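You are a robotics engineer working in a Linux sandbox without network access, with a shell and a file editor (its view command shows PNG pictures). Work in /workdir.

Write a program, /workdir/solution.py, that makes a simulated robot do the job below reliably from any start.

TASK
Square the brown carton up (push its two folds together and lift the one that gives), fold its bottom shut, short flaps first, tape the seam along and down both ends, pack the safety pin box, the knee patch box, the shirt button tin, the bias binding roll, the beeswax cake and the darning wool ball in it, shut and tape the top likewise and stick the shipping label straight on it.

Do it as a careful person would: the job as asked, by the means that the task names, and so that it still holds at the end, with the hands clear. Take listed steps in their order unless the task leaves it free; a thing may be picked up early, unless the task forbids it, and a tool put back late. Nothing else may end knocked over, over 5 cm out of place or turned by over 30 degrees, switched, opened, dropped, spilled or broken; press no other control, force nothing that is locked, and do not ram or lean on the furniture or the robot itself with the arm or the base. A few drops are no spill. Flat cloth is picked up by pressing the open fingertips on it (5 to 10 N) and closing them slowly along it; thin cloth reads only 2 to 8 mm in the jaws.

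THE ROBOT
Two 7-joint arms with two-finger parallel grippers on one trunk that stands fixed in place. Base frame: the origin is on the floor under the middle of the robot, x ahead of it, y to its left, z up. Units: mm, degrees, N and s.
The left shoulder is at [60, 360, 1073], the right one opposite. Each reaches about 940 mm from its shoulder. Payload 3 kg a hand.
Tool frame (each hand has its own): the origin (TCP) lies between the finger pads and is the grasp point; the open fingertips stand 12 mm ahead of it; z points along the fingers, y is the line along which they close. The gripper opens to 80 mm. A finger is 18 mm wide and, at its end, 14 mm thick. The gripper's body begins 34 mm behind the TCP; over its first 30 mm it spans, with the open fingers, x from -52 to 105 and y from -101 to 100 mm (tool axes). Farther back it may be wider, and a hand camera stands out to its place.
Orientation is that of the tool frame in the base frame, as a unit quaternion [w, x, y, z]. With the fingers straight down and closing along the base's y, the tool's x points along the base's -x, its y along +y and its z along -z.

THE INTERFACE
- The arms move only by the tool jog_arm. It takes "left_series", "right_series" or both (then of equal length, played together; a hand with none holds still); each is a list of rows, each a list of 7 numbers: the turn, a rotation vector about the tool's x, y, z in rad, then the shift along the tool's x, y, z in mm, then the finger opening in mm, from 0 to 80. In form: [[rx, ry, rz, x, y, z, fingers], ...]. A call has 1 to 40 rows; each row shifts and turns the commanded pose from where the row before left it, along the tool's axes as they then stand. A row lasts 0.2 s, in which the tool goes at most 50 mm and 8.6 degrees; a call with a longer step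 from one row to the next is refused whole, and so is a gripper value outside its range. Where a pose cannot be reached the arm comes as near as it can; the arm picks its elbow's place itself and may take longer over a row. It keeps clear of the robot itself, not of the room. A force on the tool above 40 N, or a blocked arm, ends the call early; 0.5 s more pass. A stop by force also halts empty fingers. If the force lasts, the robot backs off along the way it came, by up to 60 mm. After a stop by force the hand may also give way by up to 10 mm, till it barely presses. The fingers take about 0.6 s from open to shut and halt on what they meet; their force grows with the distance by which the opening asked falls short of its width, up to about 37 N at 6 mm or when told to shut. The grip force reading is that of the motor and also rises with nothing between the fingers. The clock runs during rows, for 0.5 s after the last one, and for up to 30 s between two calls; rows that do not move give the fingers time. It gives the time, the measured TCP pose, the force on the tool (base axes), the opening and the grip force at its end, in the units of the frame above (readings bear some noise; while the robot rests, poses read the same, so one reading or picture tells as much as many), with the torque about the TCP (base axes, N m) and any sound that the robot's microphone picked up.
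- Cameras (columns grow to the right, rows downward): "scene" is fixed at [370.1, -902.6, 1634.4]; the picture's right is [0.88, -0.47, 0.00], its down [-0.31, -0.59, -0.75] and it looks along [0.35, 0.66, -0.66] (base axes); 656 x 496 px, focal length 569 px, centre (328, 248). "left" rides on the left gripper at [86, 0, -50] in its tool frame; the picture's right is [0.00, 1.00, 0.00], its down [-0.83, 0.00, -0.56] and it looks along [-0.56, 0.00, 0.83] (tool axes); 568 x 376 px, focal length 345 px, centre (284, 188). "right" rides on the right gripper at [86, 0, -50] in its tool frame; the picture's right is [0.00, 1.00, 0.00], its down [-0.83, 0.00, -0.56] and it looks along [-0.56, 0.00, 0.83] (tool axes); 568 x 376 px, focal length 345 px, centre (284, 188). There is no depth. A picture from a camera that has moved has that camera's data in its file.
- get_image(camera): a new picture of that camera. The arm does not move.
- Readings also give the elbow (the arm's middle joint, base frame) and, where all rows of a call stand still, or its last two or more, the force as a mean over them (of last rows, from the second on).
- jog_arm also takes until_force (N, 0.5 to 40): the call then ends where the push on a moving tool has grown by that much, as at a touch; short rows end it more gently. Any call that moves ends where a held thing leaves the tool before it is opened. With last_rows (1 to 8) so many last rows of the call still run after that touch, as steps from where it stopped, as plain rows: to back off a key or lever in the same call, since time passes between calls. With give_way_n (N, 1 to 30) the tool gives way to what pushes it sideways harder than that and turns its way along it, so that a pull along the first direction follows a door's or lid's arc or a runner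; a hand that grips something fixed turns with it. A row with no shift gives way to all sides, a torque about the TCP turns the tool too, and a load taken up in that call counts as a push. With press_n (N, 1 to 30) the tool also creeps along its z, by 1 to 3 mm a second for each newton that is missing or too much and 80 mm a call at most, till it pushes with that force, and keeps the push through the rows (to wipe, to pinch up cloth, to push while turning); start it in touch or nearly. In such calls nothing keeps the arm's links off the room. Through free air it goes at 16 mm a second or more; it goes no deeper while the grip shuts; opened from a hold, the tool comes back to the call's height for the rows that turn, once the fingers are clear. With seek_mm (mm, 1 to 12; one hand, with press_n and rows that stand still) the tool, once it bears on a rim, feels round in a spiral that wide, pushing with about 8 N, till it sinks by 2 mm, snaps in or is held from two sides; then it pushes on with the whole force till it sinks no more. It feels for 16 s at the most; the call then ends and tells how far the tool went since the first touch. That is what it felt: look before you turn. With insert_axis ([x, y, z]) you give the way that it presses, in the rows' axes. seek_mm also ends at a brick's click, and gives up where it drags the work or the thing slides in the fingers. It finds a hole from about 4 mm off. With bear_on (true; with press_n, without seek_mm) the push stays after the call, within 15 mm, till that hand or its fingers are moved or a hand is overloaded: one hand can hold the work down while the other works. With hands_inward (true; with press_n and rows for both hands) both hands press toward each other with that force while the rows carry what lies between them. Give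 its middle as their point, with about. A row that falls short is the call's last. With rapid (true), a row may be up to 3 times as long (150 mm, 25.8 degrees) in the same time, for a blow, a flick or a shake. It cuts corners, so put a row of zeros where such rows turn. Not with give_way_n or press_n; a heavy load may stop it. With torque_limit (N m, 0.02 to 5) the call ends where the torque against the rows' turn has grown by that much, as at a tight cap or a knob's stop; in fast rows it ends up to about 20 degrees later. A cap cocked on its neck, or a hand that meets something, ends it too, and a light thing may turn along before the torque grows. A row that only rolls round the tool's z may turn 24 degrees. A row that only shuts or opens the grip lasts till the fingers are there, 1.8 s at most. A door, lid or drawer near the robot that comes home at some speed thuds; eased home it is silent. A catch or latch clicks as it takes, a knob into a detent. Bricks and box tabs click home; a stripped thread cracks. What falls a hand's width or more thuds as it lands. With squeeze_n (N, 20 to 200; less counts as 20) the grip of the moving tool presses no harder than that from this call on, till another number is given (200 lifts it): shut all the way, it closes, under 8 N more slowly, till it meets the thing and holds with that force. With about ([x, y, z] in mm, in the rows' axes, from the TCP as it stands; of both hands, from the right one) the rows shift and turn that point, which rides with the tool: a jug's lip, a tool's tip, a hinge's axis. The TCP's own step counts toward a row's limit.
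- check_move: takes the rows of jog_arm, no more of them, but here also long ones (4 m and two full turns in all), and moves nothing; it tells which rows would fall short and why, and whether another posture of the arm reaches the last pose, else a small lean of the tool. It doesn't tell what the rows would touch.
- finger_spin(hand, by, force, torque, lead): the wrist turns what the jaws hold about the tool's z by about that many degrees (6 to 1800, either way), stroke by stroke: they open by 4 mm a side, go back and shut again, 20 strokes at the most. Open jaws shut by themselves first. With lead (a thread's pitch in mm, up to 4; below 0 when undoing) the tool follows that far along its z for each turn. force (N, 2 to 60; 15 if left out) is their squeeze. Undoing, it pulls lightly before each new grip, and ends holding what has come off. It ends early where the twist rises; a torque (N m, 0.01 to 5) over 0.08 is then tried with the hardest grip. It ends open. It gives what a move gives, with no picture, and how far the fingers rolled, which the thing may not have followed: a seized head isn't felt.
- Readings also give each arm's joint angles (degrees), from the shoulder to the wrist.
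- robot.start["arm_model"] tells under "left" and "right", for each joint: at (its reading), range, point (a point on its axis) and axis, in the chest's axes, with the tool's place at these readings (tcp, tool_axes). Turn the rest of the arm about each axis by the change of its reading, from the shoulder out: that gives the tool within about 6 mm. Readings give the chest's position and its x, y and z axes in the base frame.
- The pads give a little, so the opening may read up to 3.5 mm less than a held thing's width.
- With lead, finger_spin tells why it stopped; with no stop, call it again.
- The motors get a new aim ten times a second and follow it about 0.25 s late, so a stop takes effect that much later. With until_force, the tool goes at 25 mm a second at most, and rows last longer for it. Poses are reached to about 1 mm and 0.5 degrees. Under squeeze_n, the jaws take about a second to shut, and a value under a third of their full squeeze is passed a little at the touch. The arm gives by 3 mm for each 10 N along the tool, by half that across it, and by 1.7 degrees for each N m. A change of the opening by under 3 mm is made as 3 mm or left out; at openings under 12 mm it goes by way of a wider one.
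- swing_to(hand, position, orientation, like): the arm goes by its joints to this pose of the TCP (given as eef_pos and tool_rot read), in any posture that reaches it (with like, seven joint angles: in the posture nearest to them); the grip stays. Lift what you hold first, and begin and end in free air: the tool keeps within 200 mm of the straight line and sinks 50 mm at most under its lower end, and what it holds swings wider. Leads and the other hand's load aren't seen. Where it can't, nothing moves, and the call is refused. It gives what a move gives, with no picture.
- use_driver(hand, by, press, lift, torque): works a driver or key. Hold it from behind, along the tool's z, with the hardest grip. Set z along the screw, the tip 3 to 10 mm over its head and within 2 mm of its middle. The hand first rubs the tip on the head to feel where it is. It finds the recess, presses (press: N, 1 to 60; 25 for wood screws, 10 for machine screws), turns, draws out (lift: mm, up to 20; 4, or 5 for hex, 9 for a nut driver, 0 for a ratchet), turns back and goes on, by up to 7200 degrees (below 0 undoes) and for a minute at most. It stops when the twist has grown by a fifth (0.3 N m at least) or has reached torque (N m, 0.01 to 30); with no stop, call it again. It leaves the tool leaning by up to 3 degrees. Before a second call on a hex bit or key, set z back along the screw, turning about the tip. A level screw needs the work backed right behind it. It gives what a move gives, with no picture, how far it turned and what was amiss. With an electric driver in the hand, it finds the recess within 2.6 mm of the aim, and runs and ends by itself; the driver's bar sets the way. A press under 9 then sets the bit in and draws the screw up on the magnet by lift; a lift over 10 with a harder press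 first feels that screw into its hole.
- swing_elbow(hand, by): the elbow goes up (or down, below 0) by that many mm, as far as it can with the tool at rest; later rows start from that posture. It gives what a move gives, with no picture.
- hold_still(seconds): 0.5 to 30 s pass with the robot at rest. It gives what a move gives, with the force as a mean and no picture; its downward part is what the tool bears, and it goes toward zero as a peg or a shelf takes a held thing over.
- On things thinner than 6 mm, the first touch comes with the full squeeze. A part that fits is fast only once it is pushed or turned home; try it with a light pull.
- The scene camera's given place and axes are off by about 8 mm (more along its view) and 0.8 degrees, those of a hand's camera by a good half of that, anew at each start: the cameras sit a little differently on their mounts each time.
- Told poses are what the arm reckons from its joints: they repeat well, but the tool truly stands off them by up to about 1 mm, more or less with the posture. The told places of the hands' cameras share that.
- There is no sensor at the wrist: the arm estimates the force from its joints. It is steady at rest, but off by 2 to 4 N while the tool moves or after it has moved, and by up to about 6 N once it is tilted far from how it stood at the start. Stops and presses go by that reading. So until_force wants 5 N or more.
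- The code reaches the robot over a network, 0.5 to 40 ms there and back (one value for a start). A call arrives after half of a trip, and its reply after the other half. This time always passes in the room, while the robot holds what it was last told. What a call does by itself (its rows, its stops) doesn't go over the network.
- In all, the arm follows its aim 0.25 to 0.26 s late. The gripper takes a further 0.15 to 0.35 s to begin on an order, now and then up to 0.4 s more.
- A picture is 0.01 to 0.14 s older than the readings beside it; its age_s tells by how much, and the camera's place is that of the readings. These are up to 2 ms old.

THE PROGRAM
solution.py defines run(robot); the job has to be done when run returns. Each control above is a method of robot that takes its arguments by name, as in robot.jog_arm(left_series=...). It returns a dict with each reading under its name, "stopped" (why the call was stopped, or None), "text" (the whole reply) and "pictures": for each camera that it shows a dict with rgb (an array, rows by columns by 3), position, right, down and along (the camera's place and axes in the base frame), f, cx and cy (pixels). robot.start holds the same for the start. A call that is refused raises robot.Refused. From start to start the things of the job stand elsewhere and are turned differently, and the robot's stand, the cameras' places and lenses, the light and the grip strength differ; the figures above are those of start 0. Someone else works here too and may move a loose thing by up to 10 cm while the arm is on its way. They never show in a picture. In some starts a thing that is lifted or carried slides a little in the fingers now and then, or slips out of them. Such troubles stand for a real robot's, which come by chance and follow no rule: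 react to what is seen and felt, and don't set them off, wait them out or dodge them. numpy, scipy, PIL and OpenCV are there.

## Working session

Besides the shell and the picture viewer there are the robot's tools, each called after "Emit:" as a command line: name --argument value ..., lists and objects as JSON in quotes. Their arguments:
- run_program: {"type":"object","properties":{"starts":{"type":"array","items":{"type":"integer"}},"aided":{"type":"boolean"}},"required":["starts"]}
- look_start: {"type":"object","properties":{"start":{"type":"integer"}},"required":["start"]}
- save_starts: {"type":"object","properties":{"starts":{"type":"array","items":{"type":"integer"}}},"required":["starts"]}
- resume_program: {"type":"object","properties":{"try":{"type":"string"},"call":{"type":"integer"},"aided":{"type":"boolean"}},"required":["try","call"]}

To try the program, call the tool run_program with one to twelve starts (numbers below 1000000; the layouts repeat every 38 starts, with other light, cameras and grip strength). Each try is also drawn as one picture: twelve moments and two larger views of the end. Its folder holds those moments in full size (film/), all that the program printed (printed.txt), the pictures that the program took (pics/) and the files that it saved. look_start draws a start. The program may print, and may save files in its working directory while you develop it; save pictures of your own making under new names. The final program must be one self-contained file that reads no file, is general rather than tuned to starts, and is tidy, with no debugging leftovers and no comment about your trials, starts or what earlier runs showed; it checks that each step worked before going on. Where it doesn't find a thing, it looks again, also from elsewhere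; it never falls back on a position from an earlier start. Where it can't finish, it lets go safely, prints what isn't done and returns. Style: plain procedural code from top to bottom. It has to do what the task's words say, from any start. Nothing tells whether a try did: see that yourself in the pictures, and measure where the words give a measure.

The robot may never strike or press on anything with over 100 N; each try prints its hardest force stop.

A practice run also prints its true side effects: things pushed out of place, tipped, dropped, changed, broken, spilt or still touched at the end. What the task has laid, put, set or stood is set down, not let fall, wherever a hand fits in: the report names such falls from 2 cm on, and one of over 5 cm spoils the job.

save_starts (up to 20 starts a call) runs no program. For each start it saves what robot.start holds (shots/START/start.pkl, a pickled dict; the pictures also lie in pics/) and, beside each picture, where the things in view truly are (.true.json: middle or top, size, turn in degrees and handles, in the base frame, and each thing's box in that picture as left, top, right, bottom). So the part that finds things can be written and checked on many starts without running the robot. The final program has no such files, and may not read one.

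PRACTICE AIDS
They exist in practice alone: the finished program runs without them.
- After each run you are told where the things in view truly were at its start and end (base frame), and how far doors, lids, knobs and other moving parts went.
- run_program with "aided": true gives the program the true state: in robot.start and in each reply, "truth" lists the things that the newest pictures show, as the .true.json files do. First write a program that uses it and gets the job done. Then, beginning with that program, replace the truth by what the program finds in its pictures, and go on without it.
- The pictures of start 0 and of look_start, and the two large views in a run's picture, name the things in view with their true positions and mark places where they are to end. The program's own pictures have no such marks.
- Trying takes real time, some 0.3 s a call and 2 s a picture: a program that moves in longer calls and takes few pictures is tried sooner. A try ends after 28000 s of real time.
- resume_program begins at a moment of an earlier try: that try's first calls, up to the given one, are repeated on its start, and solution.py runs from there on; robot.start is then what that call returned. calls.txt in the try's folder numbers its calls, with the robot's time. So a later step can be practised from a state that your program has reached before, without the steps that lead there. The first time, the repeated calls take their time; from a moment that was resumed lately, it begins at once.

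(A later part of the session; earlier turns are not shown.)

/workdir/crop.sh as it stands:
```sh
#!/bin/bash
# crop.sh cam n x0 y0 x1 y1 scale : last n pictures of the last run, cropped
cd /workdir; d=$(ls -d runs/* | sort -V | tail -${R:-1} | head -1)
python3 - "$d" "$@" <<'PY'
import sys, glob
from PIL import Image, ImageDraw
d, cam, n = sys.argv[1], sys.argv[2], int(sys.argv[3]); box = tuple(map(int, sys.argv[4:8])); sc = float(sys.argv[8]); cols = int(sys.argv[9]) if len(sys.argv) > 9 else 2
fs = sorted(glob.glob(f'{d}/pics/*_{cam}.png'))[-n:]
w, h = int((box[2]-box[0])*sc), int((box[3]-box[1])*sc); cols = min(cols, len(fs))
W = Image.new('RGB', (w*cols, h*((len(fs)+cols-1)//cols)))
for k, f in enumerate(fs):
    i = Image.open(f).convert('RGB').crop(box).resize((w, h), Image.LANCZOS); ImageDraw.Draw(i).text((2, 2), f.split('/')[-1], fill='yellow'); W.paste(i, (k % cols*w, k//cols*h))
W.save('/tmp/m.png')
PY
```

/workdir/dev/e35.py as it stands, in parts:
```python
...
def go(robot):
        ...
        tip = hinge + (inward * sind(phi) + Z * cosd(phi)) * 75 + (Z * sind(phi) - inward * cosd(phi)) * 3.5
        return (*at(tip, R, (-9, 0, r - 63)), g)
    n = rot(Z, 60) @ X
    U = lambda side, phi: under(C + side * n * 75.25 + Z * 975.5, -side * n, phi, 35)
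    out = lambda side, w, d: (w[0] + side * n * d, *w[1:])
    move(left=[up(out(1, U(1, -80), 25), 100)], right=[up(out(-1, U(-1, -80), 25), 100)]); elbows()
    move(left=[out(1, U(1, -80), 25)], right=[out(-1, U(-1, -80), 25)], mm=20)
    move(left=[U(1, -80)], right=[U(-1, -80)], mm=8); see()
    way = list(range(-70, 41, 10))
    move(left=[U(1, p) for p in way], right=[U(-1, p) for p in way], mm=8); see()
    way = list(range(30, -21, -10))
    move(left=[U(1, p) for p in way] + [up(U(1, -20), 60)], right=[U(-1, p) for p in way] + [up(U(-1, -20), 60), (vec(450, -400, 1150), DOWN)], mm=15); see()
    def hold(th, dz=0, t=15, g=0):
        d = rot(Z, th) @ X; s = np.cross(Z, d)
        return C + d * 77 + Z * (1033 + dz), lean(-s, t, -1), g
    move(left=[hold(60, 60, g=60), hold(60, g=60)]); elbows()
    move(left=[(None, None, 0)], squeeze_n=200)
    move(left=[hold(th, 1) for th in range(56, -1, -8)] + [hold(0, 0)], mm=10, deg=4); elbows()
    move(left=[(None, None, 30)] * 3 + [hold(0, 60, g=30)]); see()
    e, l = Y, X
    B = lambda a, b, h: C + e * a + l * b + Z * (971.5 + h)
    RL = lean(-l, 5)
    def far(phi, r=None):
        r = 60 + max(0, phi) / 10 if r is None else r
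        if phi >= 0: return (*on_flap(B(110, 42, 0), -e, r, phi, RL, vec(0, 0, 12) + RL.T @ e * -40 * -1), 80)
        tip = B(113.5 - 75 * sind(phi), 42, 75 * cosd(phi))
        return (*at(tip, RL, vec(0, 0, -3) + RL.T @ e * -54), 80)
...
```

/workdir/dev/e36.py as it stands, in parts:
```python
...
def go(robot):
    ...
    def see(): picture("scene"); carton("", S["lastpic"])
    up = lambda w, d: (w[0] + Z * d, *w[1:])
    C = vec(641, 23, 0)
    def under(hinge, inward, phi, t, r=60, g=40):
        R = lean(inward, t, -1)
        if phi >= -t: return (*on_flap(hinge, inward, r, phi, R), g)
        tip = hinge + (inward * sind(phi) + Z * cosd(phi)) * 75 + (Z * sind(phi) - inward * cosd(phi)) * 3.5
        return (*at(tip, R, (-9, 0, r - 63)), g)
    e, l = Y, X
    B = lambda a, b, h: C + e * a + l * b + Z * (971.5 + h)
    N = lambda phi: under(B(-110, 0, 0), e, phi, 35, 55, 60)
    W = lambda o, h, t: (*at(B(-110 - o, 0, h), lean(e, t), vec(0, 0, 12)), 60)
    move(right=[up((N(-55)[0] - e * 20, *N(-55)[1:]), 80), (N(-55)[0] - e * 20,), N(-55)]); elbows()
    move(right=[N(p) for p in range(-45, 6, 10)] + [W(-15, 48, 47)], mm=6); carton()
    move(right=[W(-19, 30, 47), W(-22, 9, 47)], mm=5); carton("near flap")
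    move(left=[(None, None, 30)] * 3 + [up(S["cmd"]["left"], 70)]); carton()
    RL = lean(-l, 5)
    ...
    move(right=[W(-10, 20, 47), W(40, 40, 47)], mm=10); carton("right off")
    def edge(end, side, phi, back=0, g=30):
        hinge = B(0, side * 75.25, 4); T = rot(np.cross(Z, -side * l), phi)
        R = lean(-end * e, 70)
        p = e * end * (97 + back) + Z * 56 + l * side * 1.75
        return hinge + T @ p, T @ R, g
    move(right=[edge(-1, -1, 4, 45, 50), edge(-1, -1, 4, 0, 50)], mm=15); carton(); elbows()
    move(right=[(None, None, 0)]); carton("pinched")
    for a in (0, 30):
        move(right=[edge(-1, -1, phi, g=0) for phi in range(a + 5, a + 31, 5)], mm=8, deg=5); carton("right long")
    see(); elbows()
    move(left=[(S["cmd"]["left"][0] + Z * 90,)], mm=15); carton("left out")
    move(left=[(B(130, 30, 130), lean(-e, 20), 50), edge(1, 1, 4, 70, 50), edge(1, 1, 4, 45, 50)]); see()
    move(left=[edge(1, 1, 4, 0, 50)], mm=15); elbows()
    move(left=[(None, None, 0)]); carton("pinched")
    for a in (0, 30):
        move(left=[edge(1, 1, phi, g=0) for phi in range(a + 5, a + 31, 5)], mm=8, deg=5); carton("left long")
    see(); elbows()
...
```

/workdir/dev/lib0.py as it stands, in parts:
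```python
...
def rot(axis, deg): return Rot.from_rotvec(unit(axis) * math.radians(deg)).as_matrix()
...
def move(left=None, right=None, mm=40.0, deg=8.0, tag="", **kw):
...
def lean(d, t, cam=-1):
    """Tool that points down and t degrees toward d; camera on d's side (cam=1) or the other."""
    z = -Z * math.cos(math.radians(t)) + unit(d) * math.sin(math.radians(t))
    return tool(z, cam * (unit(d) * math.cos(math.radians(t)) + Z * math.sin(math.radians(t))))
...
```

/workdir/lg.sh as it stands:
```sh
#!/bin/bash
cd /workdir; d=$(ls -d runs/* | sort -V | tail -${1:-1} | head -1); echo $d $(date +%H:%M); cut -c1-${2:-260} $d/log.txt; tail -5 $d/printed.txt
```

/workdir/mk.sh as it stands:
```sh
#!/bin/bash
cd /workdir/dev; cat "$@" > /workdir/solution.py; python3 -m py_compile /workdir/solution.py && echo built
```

Emit:
resume_program --try "048_start8" --call 211 --aided true

```text
start 8: the program ran to its end; ended at 522 s after 25 calls; force stops 1, the hardest at 40 N; side effects: kit box right top is still touched; kit box left top is still touched; kit box back top is still touched; picture: runs/049_start8/film.png
truly, at the start (base frame, mm): brown carton middle [655.0, 56.0, 882.0], turned -54.0 degrees; safety pin box middle [681.0, 374.0, 896.0], turned -27.0 degrees; brown carton inside top [623.0, 33.0, 958.0], turned -54.0 degrees; knee patch box middle [760.0, 327.0, 898.0], turned -35.0 degrees; shirt button tin middle [839.0, 280.0, 897.0], turned -27.0 degrees; bias binding roll middle [728.0, 453.0, 899.0], turned -35.0 degrees; beeswax cake middle [807.0, 406.0, 896.0], turned -27.0 degrees; darning wool ball middle [886.0, 359.0, 901.0], turned -35.0 degrees; shipping label middle [669.0, -505.0, 955.0], turned -89.0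 degrees; brown carton back bottom flap middle [675.0, -115.0, 891.0], turned to 0.0 degrees (shut 90.0, open 0.0); brown carton front bottom flap middle [587.0, 7.0, 882.0], turned to 0.0 degrees (shut 90.0, open 0.0); brown carton left bottom flap middle [570.0, 37.0, 888.0], turned to 0.0 degrees (shut 90.0, open 0.0); brown carton back wall middle [743.0, -65.0, 891.0], turned to 178.0 degrees (shut 90.0, open 0.0); brown carton left wall middle [635.0, 84.0, 888.0], turned to 2.0 degrees (shut 90.0, open 0.0); teal tape gun middle [729.0, -338.0, 909.0], turned 7.0 degrees; brown carton back top flap middle [811.0, -16.0, 891.0], turned to 0.0 degrees (shut 90.0, open 0.0)
truly, at the end (base frame, mm): brown carton middle [754.0, 27.0, 928.0], turned -100.0 degrees; safety pin box middle [703.0, 38.0, 921.0], turned -9.0 degrees; brown carton inside top [679.0, 41.0, 888.0], turned -100.0 degrees; knee patch box middle [715.0, 36.0, 897.0], turned -11.0 degrees; shirt button tin middle [641.0, 49.0, 895.0], turned 154.0 degrees; bias binding roll middle [688.0, 39.0, 946.0], turned -53.0 degrees; beeswax cake middle [639.0, 48.0, 918.0], turned 169.0 degrees; darning wool ball middle [633.0, 48.0, 945.0], turned 138.0 degrees; shipping label middle [669.0, -505.0, 955.0], turned -89.0 degrees; brown carton right top flap middle [659.0, -70.0, 1008.0], turned to 0.1 degrees (shut 90.0, open 0.0); brown carton left top flap middle [704.0, 183.0, 987.0], turned to -63.0 degrees (shut 90.0, open 0.0); brown carton right wall middle [659.0, -70.0, 928.0], turned to 89.2 degrees (shut 90.0, open 0.0); brown carton left wall middle [698.0, 150.0, 928.0], turned to 89.2 degrees (shut 90.0, open 0.0); brown carton back top flap middle [609.0, 51.0, 1011.0], turned to 9.9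 degrees (shut 90.0, open 0.0); brown carton front top flap middle [753.0, 27.0, 1012.0], turned to 1.5 degrees (shut 90.0, open 0.0); brown carton left bottom flap middle [692.0, 112.0, 886.0], turned to 89.7 degrees (shut 90.0, open 0.0)
truly, parts that move: brown carton back bottom flap turns from 90 (shut) to 0 (open) degrees: 0 at the start, 0 to 89.5 on the way, 89.5 at the end; brown carton front bottom flap turns from 90 (shut) to 0 (open) degrees: 0 at the start, 0 to 89.8 on the way, 89.8 at the end; brown carton left bottom flap turns from 90 (shut) to 0 (open) degrees: 0 at the start, 0 to 89.7 on the way, 89.7 at the end; brown carton back wall turns from 90 (shut) to 0 (open) degrees: 178 at the start, 90.8 to 178 on the way, 90.8 at the end; brown carton left wall turns from 90 (shut) to 0 (open) degrees: 2 at the start, 2 to 89.2 on the way, 89.2 at the end; brown carton back top flap turns from 90 (shut) to 0 (open) degrees: 0 at the start, -76.4 to 38.9 on the way, 9.9 at the end; brown carton left top flap turns from 90 (shut) to 0 (open) degrees: -46.8 at the start, -63 to -46.5 on the way, -63 at the end; brown carton right top flap turns from 90 (shut) to 0 (open) degrees: -47.8 at the start, -47.8 to 2.5 on the way, 0.1 at the end
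```

```bash
cd /workdir; ./lg.sh 1 230; ./crop.sh scene 6 130 100 520 400 1.3 3
```

```text
runs/049_start8 00:03
[212]  t=478 |l 718,22,1032.2 e=1.2/0.3 F=0.5,2.2,0.4 g=3.2 |r 642,-153,998.9 e=1.2/0.1 F=2.0,0.6,-0.5 g=60.2
   elbows [326.1, 347.1, 1261.9] [215.0, -329.0, 1359.0] [-11.3, 44.5, 51.3, 78.1, -22.5, 64.1, -52.7] [10.3, 14.2, 2.1, 114.6, 44.5, 52.2, -106.0]
[213]  t=482 |l 721,31,1032.3 e=8.2/0.3 F=0.8,20.2,1.3 g=4.0 |r 645,-91,1029.0 e=11.5/2.1 F=1.1,-18.3,-0.6 g=60.2
   carton : [721.0, 31.0, 927.0] yaw -94.0 tilt 90 BTFk=9 FBF=90 FTF=0 LTF=-47 LW=89 RBF=90 RTF=2 RW=89 
[214]  t=484 |l 722,33,1033.3 e=11.3/0.7 F=2.8,24.7,3.5 g=4.5 |r 646,-88,989.4 e=14.8/2.5 F=-1.0,-23.8,0.8 g=60.0
   carton near flap: [723.0, 35.0, 928.0] yaw -96.0 tilt 90 BTFk=9 FBF=90 FTF=2 LTF=-47 RBF=90 RTF=2 RW=89 
[215]  t=486 |l 719,23,1102.0 e=1.2/0.4 F=0.4,1.5,-0.3 g=29.5 |r 642,-73,988.3 e=1.2/0.2 F=2.4,-0.3,-1.2 g=60.2
   carton : [727.0, 59.0, 927.0] yaw -92.0 tilt 90 BBFk=90 BTFk=9 BWk=91 FBF=90 FTF=2 RBF=90 RTF=-14 RW=89 
[216]  t=489 |l 682,164,1010.7 e=1.8/0.3 F=0.2,1.0,1.3 g=80.0 |r 642,-73,988.5 e=0.7/0.2 F=1.6,0.1,-0.8 g=60.2
   elbows [303.0, 425.0, 1280.9] [236.1, -315.9, 1344.0] [-32.3, 42.8, 65.0, 91.6, -36.8, 76.1, -141.0] [10.6, 19.3, 7.9, 111.9, 59.7, 50.3, -112.9]
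[217]  t=492 |l 682,133,1032.6 e=1.4/0.4 F=-1.1,1.0,-1.0 g=80.0 |r 642,-73,988.4 e=1.0/0.2 F=1.7,0.2,-0.9 g=60.2
   carton far flap: [727.0, 59.0, 927.0] yaw -92.0 tilt 90 BTFk=9 FTF=2 LBF=90 LTF=-47 LW=89 RBF=90 RTF=-14 RW=89 
[218]  t=494 |l 683,96,1042.5 e=1.2/0.5 F=-1.3,2.4,-0.8 g=80.0 |r 642,-73,988.4 e=1.1/0.2 F=1.6,0.1,-1.1 g=60.2
   carton far flap: [727.0, 59.0, 927.0] yaw -92.0 tilt 90 BTFk=9 BWk=91 FTF=2 LTF=-47 LW=89 RBF=90 RTF=-14 RW=89 
[219]  t=496 |l 683,64,1038.7 e=1.5/0.4 F=-0.8,1.4,-1.1 g=80.0 |r 642,-73,988.5 e=0.9/0.2 F=1.4,-0.2,-1.0 g=60.2
   carton far flap: [727.0, 59.0, 927.0] yaw -92.0 tilt 90 BTFk=9 BWk=91 FBF=90 FTF=2 LTF=-47 RBF=90 RTF=-14 RW=89 
[220]  t=498 |l 684,37,1019.1 e=1.3/0.4 F=0.8,2.1,-0.3 g=80.0 |r 642,-73,988.4 e=1.0/0.2 F=1.5,0.0,-1.0 g=60.2
   carton far flap: [727.0, 59.0, 927.0] yaw -92.0 tilt 90 BBFk=90 BTFk=9 BWk=91 FBF=90 FTF=2 RBF=90 RTF=-14 RW=89 
[221]  t=499 |l 684,23,987.4 e=0.8/0.5 F=-0.6,1.5,0.8 g=80.0 |r 642,-74,988.4 e=0.9/0.2 F=1.5,-1.9,-1.7 g=60.2
   carton far flap: [727.0, 62.0, 927.0] yaw -91.0 tilt 90 BBFk=90 BTFk=9 BWk=91 FBF=90 FTF=2 RBF=90 RTF=-25 RW=89 
   carton : [727.0, 62.0, 927.0] yaw -91.0 tilt 90 BBFk=90 BTFk=9 BWk=91 FBF=90 FTF=2 RBF=90 RTF=-25 RW=89 
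[223]  t=502 |l 684,23,987.3 e=0.9/0.4 F=-0.6,0.6,-0.2 g=80.0 |r 642,-135,1019.6 e=0.8/0.2 F=2.4,1.2,-1.1 g=60.2
   carton right off: [727.0, 62.0, 927.0] yaw -91.0 tilt 90 BBFk=90 BTFk=9 BWk=91 FBF=90 FTF=2 RBF=90 RTF=-26 RW=89 
[224]  t=504 |l 684,23,987.6 e=0.7/0.5 F=-0.5,2.1,0.5 g=80.0 |r 569,-73,1031.4 e=1.6/0.2 F=2.1,-0.6,-1.4 g=49.2
   carton : [761.0, 44.0, 927.0] yaw -108.0 tilt 90 BTFk=9 BWk=91 FBF=90 FTF=2 RBF=90 RTF=-25 RW=89 
   elbows [343.0, 341.0, 1234.9] [190.1, -336.1, 1370.8] [-10.5, 51.8, 58.8, 75.9, -39.7, 79.0, -132.4] [4.4, 9.4, 9.9, 126.0, 82.9, 66.0, -127.2]
[225]  t=506 |l 684,23,987.2 e=0.9/0.4 F=-0.4,1.3,-0.3 g=80.0 |r 569,-73,1031.5 e=1.6/0.1 F=2.5,0.3,-1.2 g=0.0
   carton pinched: [761.0, 44.0, 927.0] yaw -108.0 tilt 90 BTFk=9 BWk=91 FBF=90 FTF=2 RBF=90 RTF=-26 RW=89 
[226]  t=508 |l 684,23,987.2 e=0.9/0.4 F=0.5,0.8,-0.6 g=80.0 |r 593,-74,1024.1 e=1.0/0.1 F=3.9,0.8,-1.5 g=0.0
   carton right long: [761.0, 44.0, 927.0] yaw -108.0 tilt 90 BTFk=9 BWk=91 FBF=90 FTF=2 RBF=90 RTF=-26 RW=89 
[227]  t=509 |l 684,24,987.3 e=0.8/0.5 F=0.7,0.7,-0.5 g=80.0 |r 614,-74,1005.1 e=0.9/0.2 F=4.5,0.6,0.0 g=0.0
   carton right long: [761.0, 44.0, 927.0] yaw -108.0 tilt 90 BTFk=9 BWk=91 FBF=90 FTF=2 RBF=90 RTF=-26 RW=89 
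   carton : [761.0, 44.0, 927.0] yaw -108.0 tilt 90 BTFk=9 BWk=91 FBF=90 FTF=2 RBF=90 RTF=-26 RW=89 
   elbows [342.9, 339.9, 1235.2] [285.0, -342.9, 1309.0] [-10.4, 51.9, 58.7, 75.8, -39.7, 79.2, -132.3] [1.3, 29.3, 8.4, 105.2, 74.1, 86.6, -72.7]
[229]  t=511 |l 684,24,1077.2 e=0.7/0.4 F=0.9,1.6,-0.8 g=80.0 |r 614,-74,1004.8 e=1.0/0.3 F=4.7,0.6,-0.4 g=0.0
   carton left out: [761.0, 44.0, 927.0] yaw -108.0 tilt 90 BBFk=90 BTFk=9 BWk=91 FTF=2 RBF=90 RTF=-26 RW=89 
[230]  t=516 |l 713,166,1031.0 e=1.6/0.5 F=0.7,3.0,-0.1 g=50.0 |r 614,-74,1005.0 e=0.9/0.3 F=3.9,0.9,0.9 g=0.0
   carton : [756.0, 59.0, 928.0] yaw -102.0 tilt 90 BTFk=9 FTF=2 LBF=90 LTF=-46 LW=89 RTF=-26 RW=89 
[232]  t=518 |l 714,126,1031.3 e=6.4/0.8 F=1.1,12.8,2.1 g=50.0 |r 616,-78,1005.3 e=4.9/0.6 F=2.6,-6.4,1.9 g=0.0
   elbows [309.1, 536.1, 1191.1] [285.1, -344.1, 1308.9] [-50.6, 64.7, 76.8, 103.2, 12.2, 40.9, -97.5] [1.1, 29.1, 8.2, 105.4, 74.0, 86.6, -72.8]
[233]  t=519 |l 714,126,1031.0 e=6.1/1.0 F=1.7,12.6,1.7 g=0.0 |r 616,-78,1005.3 e=4.9/0.5 F=2.2,-7.2,2.3 g=0.0
   carton pinched: [756.0, 25.0, 928.0] yaw -102.0 tilt 90 BTFk=11 FTF=2 LTF=-46 LW=89 RBF=90 RTF=2 RW=89 
[234]  t=521 |l 691,128,1027.1 e=8.5/2.2 F=5.1,16.8,11.1 g=0.0 |r 616,-79,1005.2 e=5.8/0.6 F=2.0,-8.9,2.4 g=0.0
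   carton left long: [753.0, 28.0, 928.0] yaw -100.0 tilt 90 BTFk=11 FTF=2 LTF=-56 LW=89 RBF=90 RTF=2 RW=89 
[235]  t=522 |l 683,127,1022.3 e=23.9/23.3 F=1.2,5.8,0.8 g=6.5 |r 616,-81,1005.1 e=7.1/0.5 F=3.7,0.1,0.9 g=0.0 <stopped in row 3 (left hand): the force on the tool passed its limit at 40 N (the readings are from after the stop)>
   carton abort: [754.0, 27.0, 928.0] yaw -100.0 tilt 90 BTFk=10 FTF=2 LBF=90 LTF=-63 LW=89 RTF=0 RW=89 
```

View /tmp/m.png

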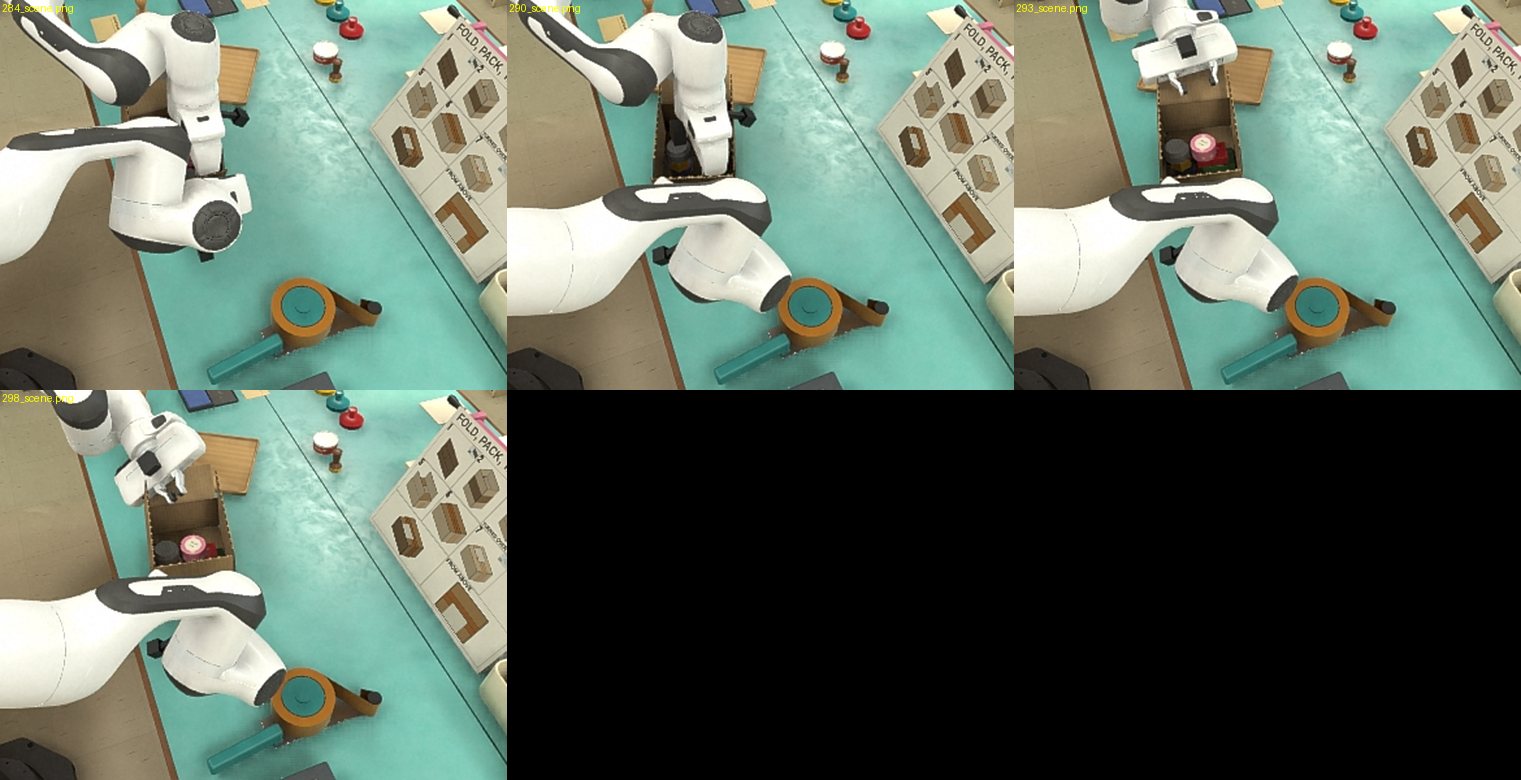

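```bash
cd /workdir; python3 - <<'PYEOF'
a = open('dev/e35.py').read(); b = open('dev/e36.py').read()
a = a[:a.index("    move(left=[(None, None, 30)] * 3 + [hold(0, 60, g=30)]); see()")]
a = a.replace("range(-70, 41, 10)", "range(-70, 21, 10)").replace("range(30, -21, -10)", "range(10, -31, -10)").replace("U(1, -20)", "U(1, -30)").replace("U(-1, -20)", "U(-1, -30)")
a = a.replace("return C + d * 77 + Z * (1033 + dz), lean(-s, t, -1), g", "return C + d * 83 + Z * (1033 + dz), rot(s, 6) @ lean(-s, t, -1), g")
b = b[b.index("    e, l = Y, X"):].replace(", 4, ", ", -8, ").replace("for a in (0, 30):", "for a in (-10, 10, 30):")
b = b.replace("range(a + 5, a + 31, 5)", "range(a + 5, a + (31 if a == 30 else 21), 5)")
open('dev/e37.py','w').write(a + b)
PYEOF
./mk.sh lib0.py e37.py
```

```text
built
```

Emit:
resume_program --try "047_start8" --call 200 --aided true

```text
start 8: the program ran to its end; ended at 543 s after 47 calls; force stops 0; side effects: kit box back top is still touched; kit box front top is still touched; picture: runs/050_start8/film.png
truly, at the start (base frame, mm): brown carton middle [655.0, 56.0, 882.0], turned -54.0 degrees; safety pin box middle [681.0, 374.0, 896.0], turned -27.0 degrees; brown carton inside top [623.0, 33.0, 958.0], turned -54.0 degrees; knee patch box middle [760.0, 327.0, 898.0], turned -35.0 degrees; shirt button tin middle [839.0, 280.0, 897.0], turned -27.0 degrees; bias binding roll middle [728.0, 453.0, 899.0], turned -35.0 degrees; beeswax cake middle [807.0, 406.0, 896.0], turned -27.0 degrees; darning wool ball middle [886.0, 359.0, 901.0], turned -35.0 degrees; shipping label middle [669.0, -505.0, 955.0], turned -89.0 degrees; brown carton back bottom flap middle [675.0, -115.0, 891.0], turned to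 0.0 degrees (shut 90.0, open 0.0); brown carton front bottom flap middle [587.0, 7.0, 882.0], turned to 0.0 degrees (shut 90.0, open 0.0); brown carton left bottom flap middle [570.0, 37.0, 888.0], turned to 0.0 degrees (shut 90.0, open 0.0); brown carton back wall middle [743.0, -65.0, 891.0], turned to 178.0 degrees (shut 90.0, open 0.0); brown carton left wall middle [635.0, 84.0, 888.0], turned to 2.0 degrees (shut 90.0, open 0.0); teal tape gun middle [729.0, -338.0, 909.0], turned 7.0 degrees; brown carton back top flap middle [811.0, -16.0, 891.0], turned to 0.0 degrees (shut 90.0, open 0.0)
truly, at the end (base frame, mm): brown carton middle [740.0, 17.0, 927.0], turned -94.0 degrees; bias binding roll middle [696.0, 22.0, 946.0], turned -44.0 degrees; shipping label middle [669.0, -505.0, 955.0], turned -89.0 degrees; brown carton left top flap middle [669.0, 96.0, 971.0], turned to 87.7 degrees (shut 90.0, open 0.0); brown carton back top flap middle [621.0, 24.0, 990.0], turned to 65.0 degrees (shut 90.0, open 0.0); brown carton left wall middle [671.0, 134.0, 928.0], turned to 89.2 degrees (shut 90.0, open 0.0); brown carton front top flap middle [723.0, 18.0, 1007.0], turned to 26.4 degrees (shut 90.0, open 0.0); brown carton back wall middle [586.0, 27.0, 929.0], turned to 90.8 degrees (shut 90.0, open 0.0); brown carton left bottom flap middle [669.0, 96.0, 886.0], turned to 89.7 degrees (shut 90.0, open 0.0); brown carton right top flap middle [657.0, -51.0, 971.0], turned to 88.4 degrees (shut 90.0, open 0.0); brown carton right wall middle [654.0, -89.0, 928.0], turned to 89.2 degrees (shut 90.0, open 0.0); teal tape gun middle [732.0, -340.0, 909.0], turned 7.0 degrees; label feeder middle [694.0, -505.0, 917.0], turned -89.0 degrees; order tray middle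 [784.0, 367.0, 887.0], turned -31.0 degrees
truly, parts that move: brown carton back bottom flap turns from 90 (shut) to 0 (open) degrees: 0 at the start, 0 to 89.6 on the way, 89.5 at the end; brown carton front bottom flap turns from 90 (shut) to 0 (open) degrees: 0 at the start, 0 to 89.8 on the way, 89.7 at the end; brown carton left bottom flap turns from 90 (shut) to 0 (open) degrees: 0 at the start, 0 to 89.7 on the way, 89.7 at the end; brown carton back wall turns from 90 (shut) to 0 (open) degrees: 178 at the start, 90.8 to 178 on the way, 90.8 at the end; brown carton left wall turns from 90 (shut) to 0 (open) degrees: 2 at the start, 2 to 89.2 on the way, 89.2 at the end; brown carton back top flap turns from 90 (shut) to 0 (open) degrees: 0 at the start, -76.4 to 65 on the way, 65 at the end; brown carton left top flap turns from 90 (shut) to 0 (open) degrees: -46.8 at the start, -46.8 to 88.1 on the way, 87.7 at the end; brown carton right top flap turns from 90 (shut) to 0 (open) degrees: -47.8 at the start, -47.8 to 88.4 on the way, 88.4 at the end
```

```bash
cd /workdir; ./lg.sh 1 230 | tail -62; ./crop.sh scene 6 130 100 520 400 1.3 3
```

```text
[213]  t=483 |l 725,23,1032.5 e=0.9/0.3 F=0.3,2.9,0.2 g=3.2 |r 642,-81,1027.8 e=0.8/0.3 F=3.7,-0.1,-0.9 g=60.2
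   carton : [718.0, 25.0, 929.0] yaw -90.0 tilt 90 BTFk=-8 BWk=91 FBF=90 FTF=-7 LTF=-47 RBF=90 RTF=24 RW=89 
[214]  t=485 |l 725,23,1032.4 e=0.9/0.4 F=0.2,2.4,0.3 g=3.2 |r 642,-73,993.7 e=5.3/0.4 F=2.1,3.6,11.0 g=60.2
   carton near flap: [718.0, 25.0, 929.0] yaw -90.0 tilt 90 BBFk=90 BTFk=-8 BWk=91 FBF=90 FTF=-7 RBF=90 RTF=69 RW=89 
[215]  t=487 |l 725,23,1102.5 e=0.9/0.4 F=1.5,2.3,-1.0 g=30.2 |r 642,-72,992.3 e=4.1/0.4 F=1.8,2.8,9.1 g=60.2
   carton : [718.0, 25.0, 929.0] yaw -90.0 tilt 90 BBFk=90 BTFk=-8 BWk=91 FBF=90 FTF=-10 RBF=90 RTF=72 RW=89 
[216]  t=490 |l 682,165,1010.6 e=1.7/0.4 F=-0.6,0.6,-0.5 g=79.8 |r 642,-73,991.8 e=3.5/0.2 F=1.2,1.9,8.9 g=60.2
   elbows [301.9, 422.9, 1283.1] [234.9, -317.0, 1345.0] [-31.8, 42.3, 64.1, 91.4, -36.2, 76.1, -141.3] [10.1, 19.0, 8.4, 111.9, 59.6, 50.3, -113.0]
[217]  t=493 |l 682,134,1032.7 e=1.1/0.5 F=0.2,1.6,-0.2 g=79.8 |r 642,-73,991.6 e=3.1/0.4 F=2.0,2.4,8.2 g=60.2
   carton far flap: [718.0, 25.0, 929.0] yaw -90.0 tilt 90 BTFk=-8 BWk=91 FTF=-10 LTF=-28 LW=89 RBF=90 RTF=74 RW=89 
[218]  t=495 |l 684,96,1042.2 e=1.3/0.5 F=-0.7,2.2,-1.2 g=80.0 |r 642,-73,991.4 e=2.9/0.4 F=2.0,2.0,7.3 g=60.2
   carton far flap: [719.0, 24.0, 929.0] yaw -90.0 tilt 90 BTFk=-8 BWk=91 FTF=-10 LTF=1 LW=89 RBF=90 RTF=74 RW=89 
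[219]  t=497 |l 684,65,1038.7 e=1.3/0.5 F=0.1,2.8,-0.1 g=80.0 |r 642,-73,991.3 e=2.8/0.4 F=1.8,2.2,7.8 g=60.2
   carton far flap: [719.0, 24.0, 928.0] yaw -90.0 tilt 90 BTFk=-8 BWk=91 FTF=-10 LTF=30 LW=89 RBF=90 RTF=74 RW=89 
[220]  t=498 |l 684,38,1019.5 e=0.7/0.5 F=-0.1,3.6,1.0 g=80.0 |r 642,-74,991.2 e=2.8/0.4 F=2.4,1.4,6.9 g=60.2
   carton far flap: [720.0, 23.0, 928.0] yaw -91.0 tilt 90 BTFk=-8 BWk=91 FBF=90 FTF=-10 LTF=58 RBF=90 RTF=74 RW=89 
[221]  t=500 |l 685,24,989.1 e=1.6/0.4 F=1.1,3.3,3.9 g=79.8 |r 642,-74,988.0 e=0.9/0.1 F=1.2,0.3,-1.0 g=60.2
   carton far flap: [720.0, 22.0, 927.0] yaw -91.0 tilt 90 BTFk=-8 FBF=90 FTF=-10 LBF=90 LTF=86 RBF=90 RTF=86 RW=89 
   carton : [720.0, 22.0, 927.0] yaw -91.0 tilt 90 BTFk=-8 FBF=90 FTF=-10 LBF=90 LTF=86 RBF=90 RTF=86 RW=89 
[223]  t=503 |l 684,24,988.8 e=1.2/0.4 F=0.8,3.3,3.8 g=79.8 |r 641,-136,1020.0 e=0.3/0.2 F=2.2,0.7,-2.0 g=60.2
   carton right off: [720.0, 22.0, 927.0] yaw -91.0 tilt 90 BTFk=-8 FBF=90 FTF=-10 LBF=90 LTF=86 LW=89 RTF=86 RW=89 
[224]  t=505 |l 684,23,988.8 e=1.3/0.4 F=0.7,2.0,3.1 g=79.8 |r 557,-74,1030.8 e=0.8/0.4 F=2.3,1.5,-0.3 g=49.2
   carton : [720.0, 22.0, 927.0] yaw -91.0 tilt 90 BTFk=-8 BWk=91 FBF=90 FTF=-10 LBF=90 LTF=86 LW=89 RTF=86 
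   elbows [343.0, 338.1, 1234.0] [171.9, -335.1, 1378.9] [-9.9, 51.9, 58.5, 75.1, -39.9, 79.8, -132.3] [4.7, 6.0, 10.9, 130.6, 88.4, 62.4, -141.3]
[225]  t=507 |l 684,23,988.8 e=1.3/0.4 F=0.1,2.6,3.4 g=79.8 |r 557,-74,1030.1 e=1.4/0.5 F=4.0,1.8,-0.6 g=3.5
   carton pinched: [720.0, 22.0, 927.0] yaw -91.0 tilt 90 BTFk=-8 BWk=91 FBF=90 FTF=-10 LBF=90 LTF=86 LW=89 RTF=86 
[226]  t=508 |l 684,23,988.8 e=1.8/0.4 F=0.0,0.9,3.4 g=79.8 |r 574,-74,1030.4 e=0.8/0.3 F=1.1,-0.7,-1.5 g=3.5
   carton right long: [719.0, 21.0, 927.0] yaw -91.0 tilt 90 BTFk=9 FBF=90 FTF=-10 LBF=90 LTF=86 LW=89 RTF=86 RW=89 
[227]  t=510 |l 684,23,988.8 e=1.6/0.4 F=-0.4,0.7,3.4 g=79.8 |r 593,-75,1023.8 e=1.8/0.4 F=2.8,-2.0,0.9 g=3.5
   carton right long: [720.0, 22.0, 927.0] yaw -91.0 tilt 89 BTFk=29 FBF=90 FTF=-10 LBF=90 LTF=86 LW=89 RTF=86 RW=89 
[228]  t=511 |l 684,23,987.6 e=0.7/0.6 F=-0.9,0.1,0.7 g=79.8 |r 614,-75,1004.0 e=1.4/0.4 F=2.5,1.0,0.6 g=3.5
   carton right long: [719.0, 23.0, 927.0] yaw -91.0 tilt 89 BTFk=59 FBF=90 FTF=-10 LBF=90 LTF=87 RBF=90 RTF=88 RW=89 
   carton : [720.0, 23.0, 927.0] yaw -91.0 tilt 89 BTFk=59 FBF=90 FTF=-10 LBF=90 LTF=87 RBF=90 RTF=88 RW=89 
   elbows [343.0, 338.1, 1234.0] [286.0, -342.8, 1307.9] [-9.8, 52.0, 58.4, 75.1, -39.9, 79.9, -132.3] [1.1, 29.3, 8.6, 105.3, 73.9, 86.5, -73.1]
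[230]  t=513 |l 684,24,1077.1 e=0.8/0.5 F=-1.0,1.1,0.3 g=79.8 |r 614,-75,1004.0 e=1.5/0.3 F=2.5,1.2,0.6 g=3.5
   carton left out: [719.0, 22.0, 927.0] yaw -91.0 tilt 89 BBFk=90 BTFk=59 BWk=91 FTF=-10 LTF=87 RBF=90 RTF=88 RW=89 
[231]  t=518 |l 725,165,1030.1 e=1.0/0.6 F=2.2,3.0,-0.3 g=49.8 |r 614,-74,1004.1 e=1.2/0.3 F=2.5,0.8,0.4 g=3.5
   carton : [719.0, 23.0, 927.0] yaw -91.0 tilt 89 BTFk=59 BWk=91 FTF=-10 LTF=87 LW=89 RBF=90 RTF=88 RW=89 
[233]  t=520 |l 725,120,1030.0 e=0.9/0.6 F=1.1,3.7,-0.8 g=49.8 |r 614,-74,1004.1 e=1.2/0.3 F=2.5,0.7,0.5 g=3.5
   elbows [320.0, 514.0, 1197.1] [286.0, -343.2, 1308.1] [-45.8, 62.5, 72.7, 96.9, 16.5, 47.3, -88.3] [1.2, 29.4, 8.7, 105.2, 73.8, 86.4, -73.0]
[234]  t=521 |l 726,122,1030.0 e=1.8/0.5 F=3.2,5.6,-0.1 g=3.2 |r 614,-74,1004.0 e=1.2/0.4 F=0.3,-0.4,0.8 g=3.5
   carton pinched: [717.0, 24.0, 928.0] yaw -90.0 tilt 89 BTFk=59 BWk=91 FTF=-8 LTF=87 LW=89 RBF=90 RTF=88 RW=89 
[235]  t=522 |l 708,122,1029.8 e=1.9/0.6 F=2.8,5.6,0.0 g=3.2 |r 614,-75,1003.8 e=1.5/0.5 F=0.9,-0.1,1.3 g=3.5
   carton left long: [717.0, 24.0, 928.0] yaw -90.0 tilt 89 BTFk=59 BWk=91 FTF=10 LTF=87 LW=89 RBF=90 RTF=88 RW=89 
[236]  t=524 |l 690,121,1024.1 e=1.4/0.6 F=3.7,4.5,0.7 g=3.2 |r 614,-75,1003.8 e=1.5/0.4 F=1.7,0.2,1.8 g=3.5
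   carton left long: [718.0, 24.0, 928.0] yaw -90.0 tilt 89 BTFk=59 BWk=91 FTF=30 LTF=87 LW=89 RBF=90 RTF=88 RW=89 
[237]  t=525 |l 668,121,1003.8 e=1.9/0.6 F=3.0,6.5,0.3 g=3.2 |r 614,-75,1003.7 e=1.6/0.5 F=2.4,-0.8,1.4 g=3.5
   carton left long: [718.0, 24.0, 928.0] yaw -90.0 tilt 89 BTFk=59 FTF=60 LBF=90 LTF=88 LW=89 RBF=90 RTF=88 RW=89 
   carton : [718.0, 24.0, 928.0] yaw -90.0 tilt 90 BTFk=59 FTF=60 LBF=90 LTF=88 LW=89 RBF=90 RTF=88 RW=89 
   elbows [284.1, 596.0, 1092.1] [286.0, -343.2, 1308.1] [-61.0, 84.6, 82.6, 125.9, -6.8, 7.5, -145.6] [1.1, 29.5, 8.6, 105.1, 73.5, 86.7, -73.1]
[239]  t=527 |l 690,121,1023.2 e=2.1/0.5 F=3.6,5.2,-0.6 g=3.2 |r 614,-75,1004.1 e=1.5/0.3 F=2.1,-0.3,0.5 g=3.5
   carton : [718.0, 24.0, 927.0] yaw -90.0 tilt 89 BTFk=59 BWk=91 FTF=30 LTF=87 LW=89 RBF=90 RTF=88 RW=89 
[240]  t=530 |l 689,169,1024.1 e=1.4/0.3 F=1.9,3.7,1.2 g=20.2 |r 614,-74,1004.1 e=1.1/0.4 F=3.6,1.2,0.4 g=3.5
   carton free: [717.0, 25.0, 927.0] yaw -90.0 tilt 89 BTFk=59 BWk=91 FTF=8 LTF=87 LW=89 RBF=90 RTF=88 RW=89 
[241]  t=534 |l 651,97,1040.8 e=1.1/0.3 F=0.0,2.0,0.7 g=80.0 |r 614,-75,1004.2 e=1.4/0.4 F=3.5,1.6,0.3 g=3.5
   carton : [717.0, 24.0, 927.0] yaw -90.0 tilt 89 BTFk=59 BWk=91 FTF=7 LTF=87 LW=89 RBF=90 RTF=88 RW=89 
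[242]  t=536 |l 643,97,1024.8 e=15.4/4.0 F=-6.4,6.1,32.0 g=74.0 |r 615,-74,1005.8 e=1.7/0.3 F=8.1,2.0,1.1 g=3.5
   carton : [718.0, 24.0, 927.0] yaw -90.0 tilt 89 BTFk=58 BWk=91 FTF=14 LTF=87 LW=89 RBF=90 RTF=88 RW=89 
[244]  t=541 |l 642,96,1022.0 e=12.6/2.6 F=-6.3,5.2,25.5 g=73.8 |r 591,-277,1121.0 e=0.6/0.3 F=1.6,1.0,-2.2 g=80.0
   carton right off: [723.0, 24.0, 927.0] yaw -90.0 tilt 83 BBFk=90 BTFk=56 BWk=91 FTF=28 LBF=90 LTF=87 LW=89 RTF=88 
[245]  t=543 |l 642,96,1003.2 e=14.8/3.5 F=-7.9,3.2,29.4 g=40.5 |r 590,-277,1121.1 e=0.8/0.3 F=2.4,0.0,-2.0 g=80.0
   carton : [740.0, 17.0, 927.0] yaw -94.0 tilt 90 BBFk=90 BTFk=65 BWk=91 FTF=26 LBF=90 LTF=88 LW=89 
```

View /tmp/m.png

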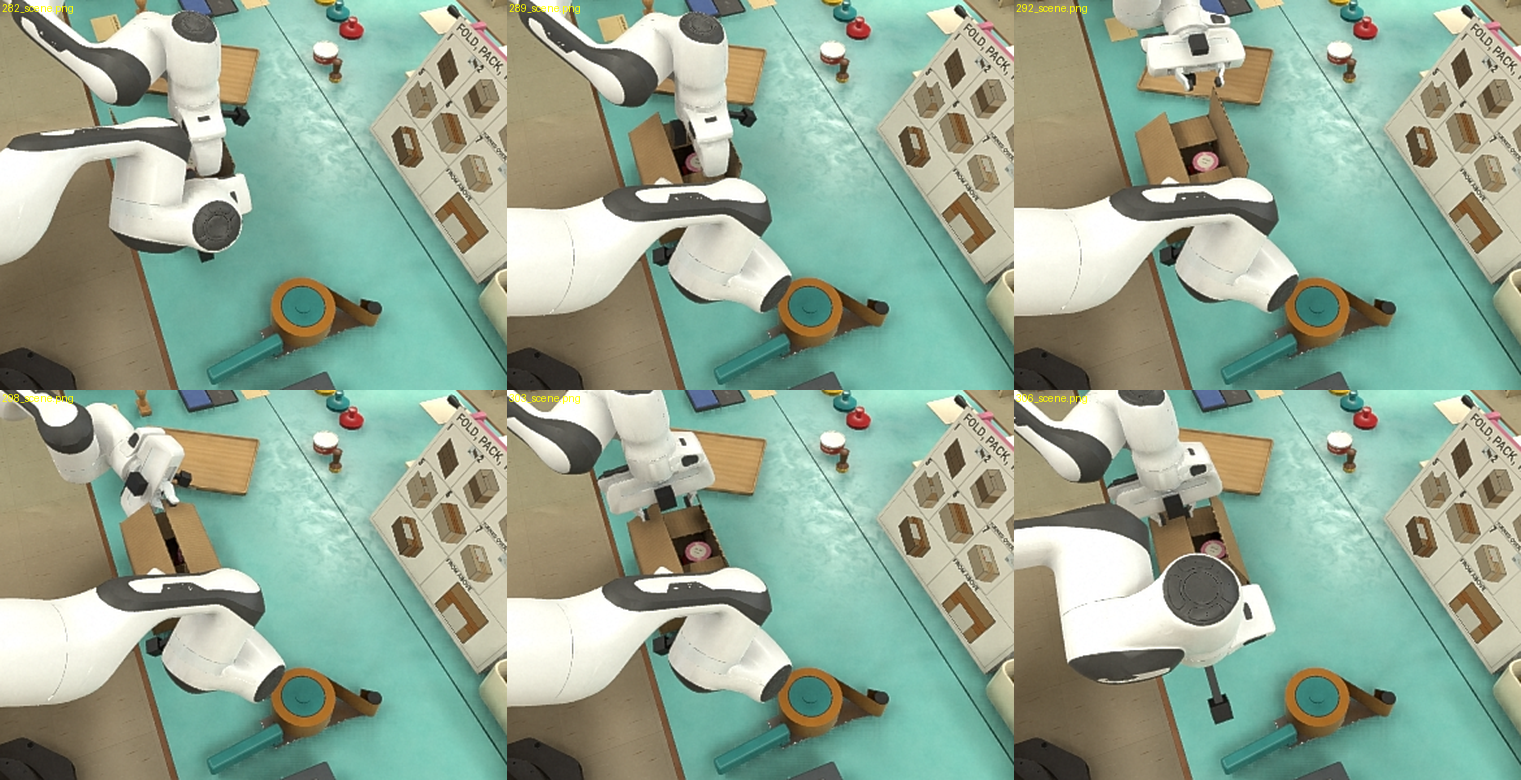

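```bash
cd /workdir; grep -h "carton" runs/044*/log.txt | cut -c1-200; echo; grep -h "carton" runs/042*/log.txt runs/043*/log.txt | cut -c1-200; echo; grep -h carton runs/022*/log.txt | cut -c1-200;  head -22 runs/050*/log.txt | grep carton | cut -c1-200
```

```text
   carton 0: [716.0, 27.0, 927.0] yaw -86.0 tilt 89 BTFk=1 FTF=0 LTF=1 LW=89 RBF=90 RTF=1 RW=89 
   carton : [716.0, 27.0, 927.0] yaw -86.0 tilt 89 FTF=0 LBF=90 LTF=-28 LW=89 RBF=90 RTF=1 RW=89 
   carton 45: [716.0, 27.0, 927.0] yaw -86.0 tilt 89 BTFk=1 FTF=0 LBF=90 LTF=44 LW=89 RTF=1 RW=89 
   carton : [716.0, 27.0, 927.0] yaw -86.0 tilt 89 FTF=0 LBF=90 LTF=9 LW=89 RBF=90 RTF=1 RW=89 
   carton abort: [717.0, 24.0, 927.0] yaw -86.0 tilt 89 BTFk=1 FTF=0 LBF=90 LTF=49 LW=89 RTF=1 RW=89 

   carton abort: [689.0, 25.0, 1035.0] yaw -86.0 tilt 180 BBFk=90 BTFk=1 BWk=91 FBF=90 FTF=0 LTF=-1 RBF=90 RTF=1 RW=89 
   carton 45: [717.0, 28.0, 927.0] yaw -86.0 tilt 90 BTFk=1 FBF=90 FTF=0 LBF=90 LTF=-43 LW=89 RBF=90 RTF=1 RW=89 
   carton : [716.0, 28.0, 927.0] yaw -86.0 tilt 89 BTFk=1 FBF=90 FTF=0 LBF=90 LTF=-19 LW=89 RBF=90 RTF=1 RW=89 
   carton 90: [716.0, 28.0, 927.0] yaw -86.0 tilt 89 BTFk=1 FBF=90 FTF=0 LBF=90 LTF=-90 LW=89 RBF=90 RTF=1 RW=89 
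   carton : [716.0, 28.0, 927.0] yaw -86.0 tilt 89 BTFk=1 FBF=90 FTF=0 LBF=90 LTF=-45 LW=89 RBF=90 RTF=1 RW=89 
   carton 120: [716.0, 28.0, 927.0] yaw -86.0 tilt 89 BTFk=1 FBF=90 FTF=0 LBF=90 LTF=-120 LW=89 RBF=90 RTF=1 RW=89 
   carton : [716.0, 27.0, 927.0] yaw -86.0 tilt 89 BTFk=1 FBF=90 FTF=0 LBF=90 LTF=-61 LW=89 RBF=90 RTF=1 RW=89 
   carton 150: [716.0, 26.0, 927.0] yaw -86.0 tilt 89 BTFk=1 FBF=90 FTF=0 LBF=90 LTF=-148 LW=89 RBF=90 RTF=1 RW=89 
   carton : [716.0, 26.0, 927.0] yaw -86.0 tilt 89 BTFk=1 FBF=90 FTF=0 LBF=90 LTF=-78 LW=89 RBF=90 RTF=1 RW=89 

   carton : [557.0, 21.0, 1001.0] yaw -88.0 tilt 90 BBFk=-2 BTFk=0 BWk=93 FBF=-2 FTF=1 LBF=85 LTF=-1 LW=87 RBF=85 RTF=1 RW=87 
   carton pinched: [557.0, 21.0, 1001.0] yaw -88.0 tilt 90 BBFk=-2 BTFk=0 BWk=92 FBF=0 FTF=1 LBF=85 LTF=-1 LW=88 RBF=85 RTF=1 RW=88 
   carton right long: [559.0, 20.0, 1003.0] yaw -89.0 tilt 91 BBFk=-2 BTFk=1 BWk=91 FBF=34 FTF=1 LBF=86 LTF=-1 LW=89 RBF=86 RTF=1 RW=89 
   carton right long: [558.0, 22.0, 1003.0] yaw -88.0 tilt 91 BBFk=-2 BTFk=1 BWk=92 FBF=64 FTF=1 LBF=89 LTF=-1 LW=88 RBF=87 RTF=1 RW=88 
   carton : [558.0, 22.0, 1003.0] yaw -88.0 tilt 91 BBFk=-2 BTFk=1 BWk=92 FBF=64 LBF=89 LW=88 RBF=87 RTF=1 RW=88 
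   carton left out: [558.0, 22.0, 1003.0] yaw -88.0 tilt 91 BBFk=-2 BWk=92 FBF=64 FTF=1 LBF=89 LW=88 RBF=87 RTF=1 RW=88 
   carton : [558.0, 22.0, 1004.0] yaw -88.0 tilt 91 BBFk=-2 BWk=92 FBF=64 LBF=89 LW=88 RBF=87 RTF=1 RW=88 
   carton pinched: [558.0, 22.0, 1004.0] yaw -88.0 tilt 91 BBFk=1 BWk=92 FBF=64 LBF=89 LW=88 RBF=87 RTF=1 RW=88 
   carton left long: [558.0, 21.0, 1003.0] yaw -88.0 tilt 90 BBFk=33 BWk=92 FBF=64 LBF=89 LW=88 RBF=87 RTF=1 RW=88 
   carton left long: [558.0, 21.0, 1003.0] yaw -88.0 tilt 90 BBFk=64 BWk=92 FBF=64 LBF=89 LW=88 RBF=89 RTF=1 RW=88 
   carton : [558.0, 21.0, 1003.0] yaw -88.0 tilt 90 BBFk=64 BWk=92 FBF=64 LBF=89 LTF=-1 LW=88 RBF=89 RTF=1 RW=88 
   carton : [558.0, 21.0, 1004.0] yaw -88.0 tilt 90 BBFk=35 BWk=91 FBF=35 LBF=87 LTF=-1 LW=89 RBF=87 RTF=1 RW=89 
   carton free: [557.0, 21.0, 1001.0] yaw -88.0 tilt 90 BBFk=29 BWk=91 FBF=34 LBF=87 LW=89 RBF=86 RW=89 
   carton held: [553.0, 19.0, 1001.0] yaw -88.0 tilt 90 BBFk=80 BTFk=1 BWk=90 FBF=82 FTF=2 LBF=89 LTF=-1 LW=90 RBF=89 RW=90 
   carton : [679.0, 90.0, 927.0] yaw -30.0 tilt 90 BBFk=90 BTFk=-76 BWk=91 FBF=90 FTF=-73 LBF=90 LW=89 RBF=90 
   carton : [678.0, 89.0, 929.0] yaw -30.0 tilt 90 BBFk=90 BTFk=21 BWk=91 FBF=90 FTF=18 LTF=-47 LW=89 RTF=-48 
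   carton : [678.0, 90.0, 927.0] yaw -30.0 tilt 90 BTFk=-8 FBF=90 FTF=-10 LBF=90 LTF=-47 LW=89 RTF=-48 RW=89 
   carton : [718.0, 25.0, 929.0] yaw -90.0 tilt 90 BTFk=-8 BWk=91 FBF=90 FTF=-7 LTF=-47 RBF=90 RTF=24 RW=89 
   carton near flap: [718.0, 25.0, 929.0] yaw -90.0 tilt 90 BBFk=90 BTFk=-8 BWk=91 FBF=90 FTF=-7 RBF=90 RTF=69 RW=89 
   carton : [718.0, 25.0, 929.0] yaw -90.0 tilt 90 BBFk=90 BTFk=-8 BWk=91 FBF=90 FTF=-10 RBF=90 RTF=72 RW=89 
```

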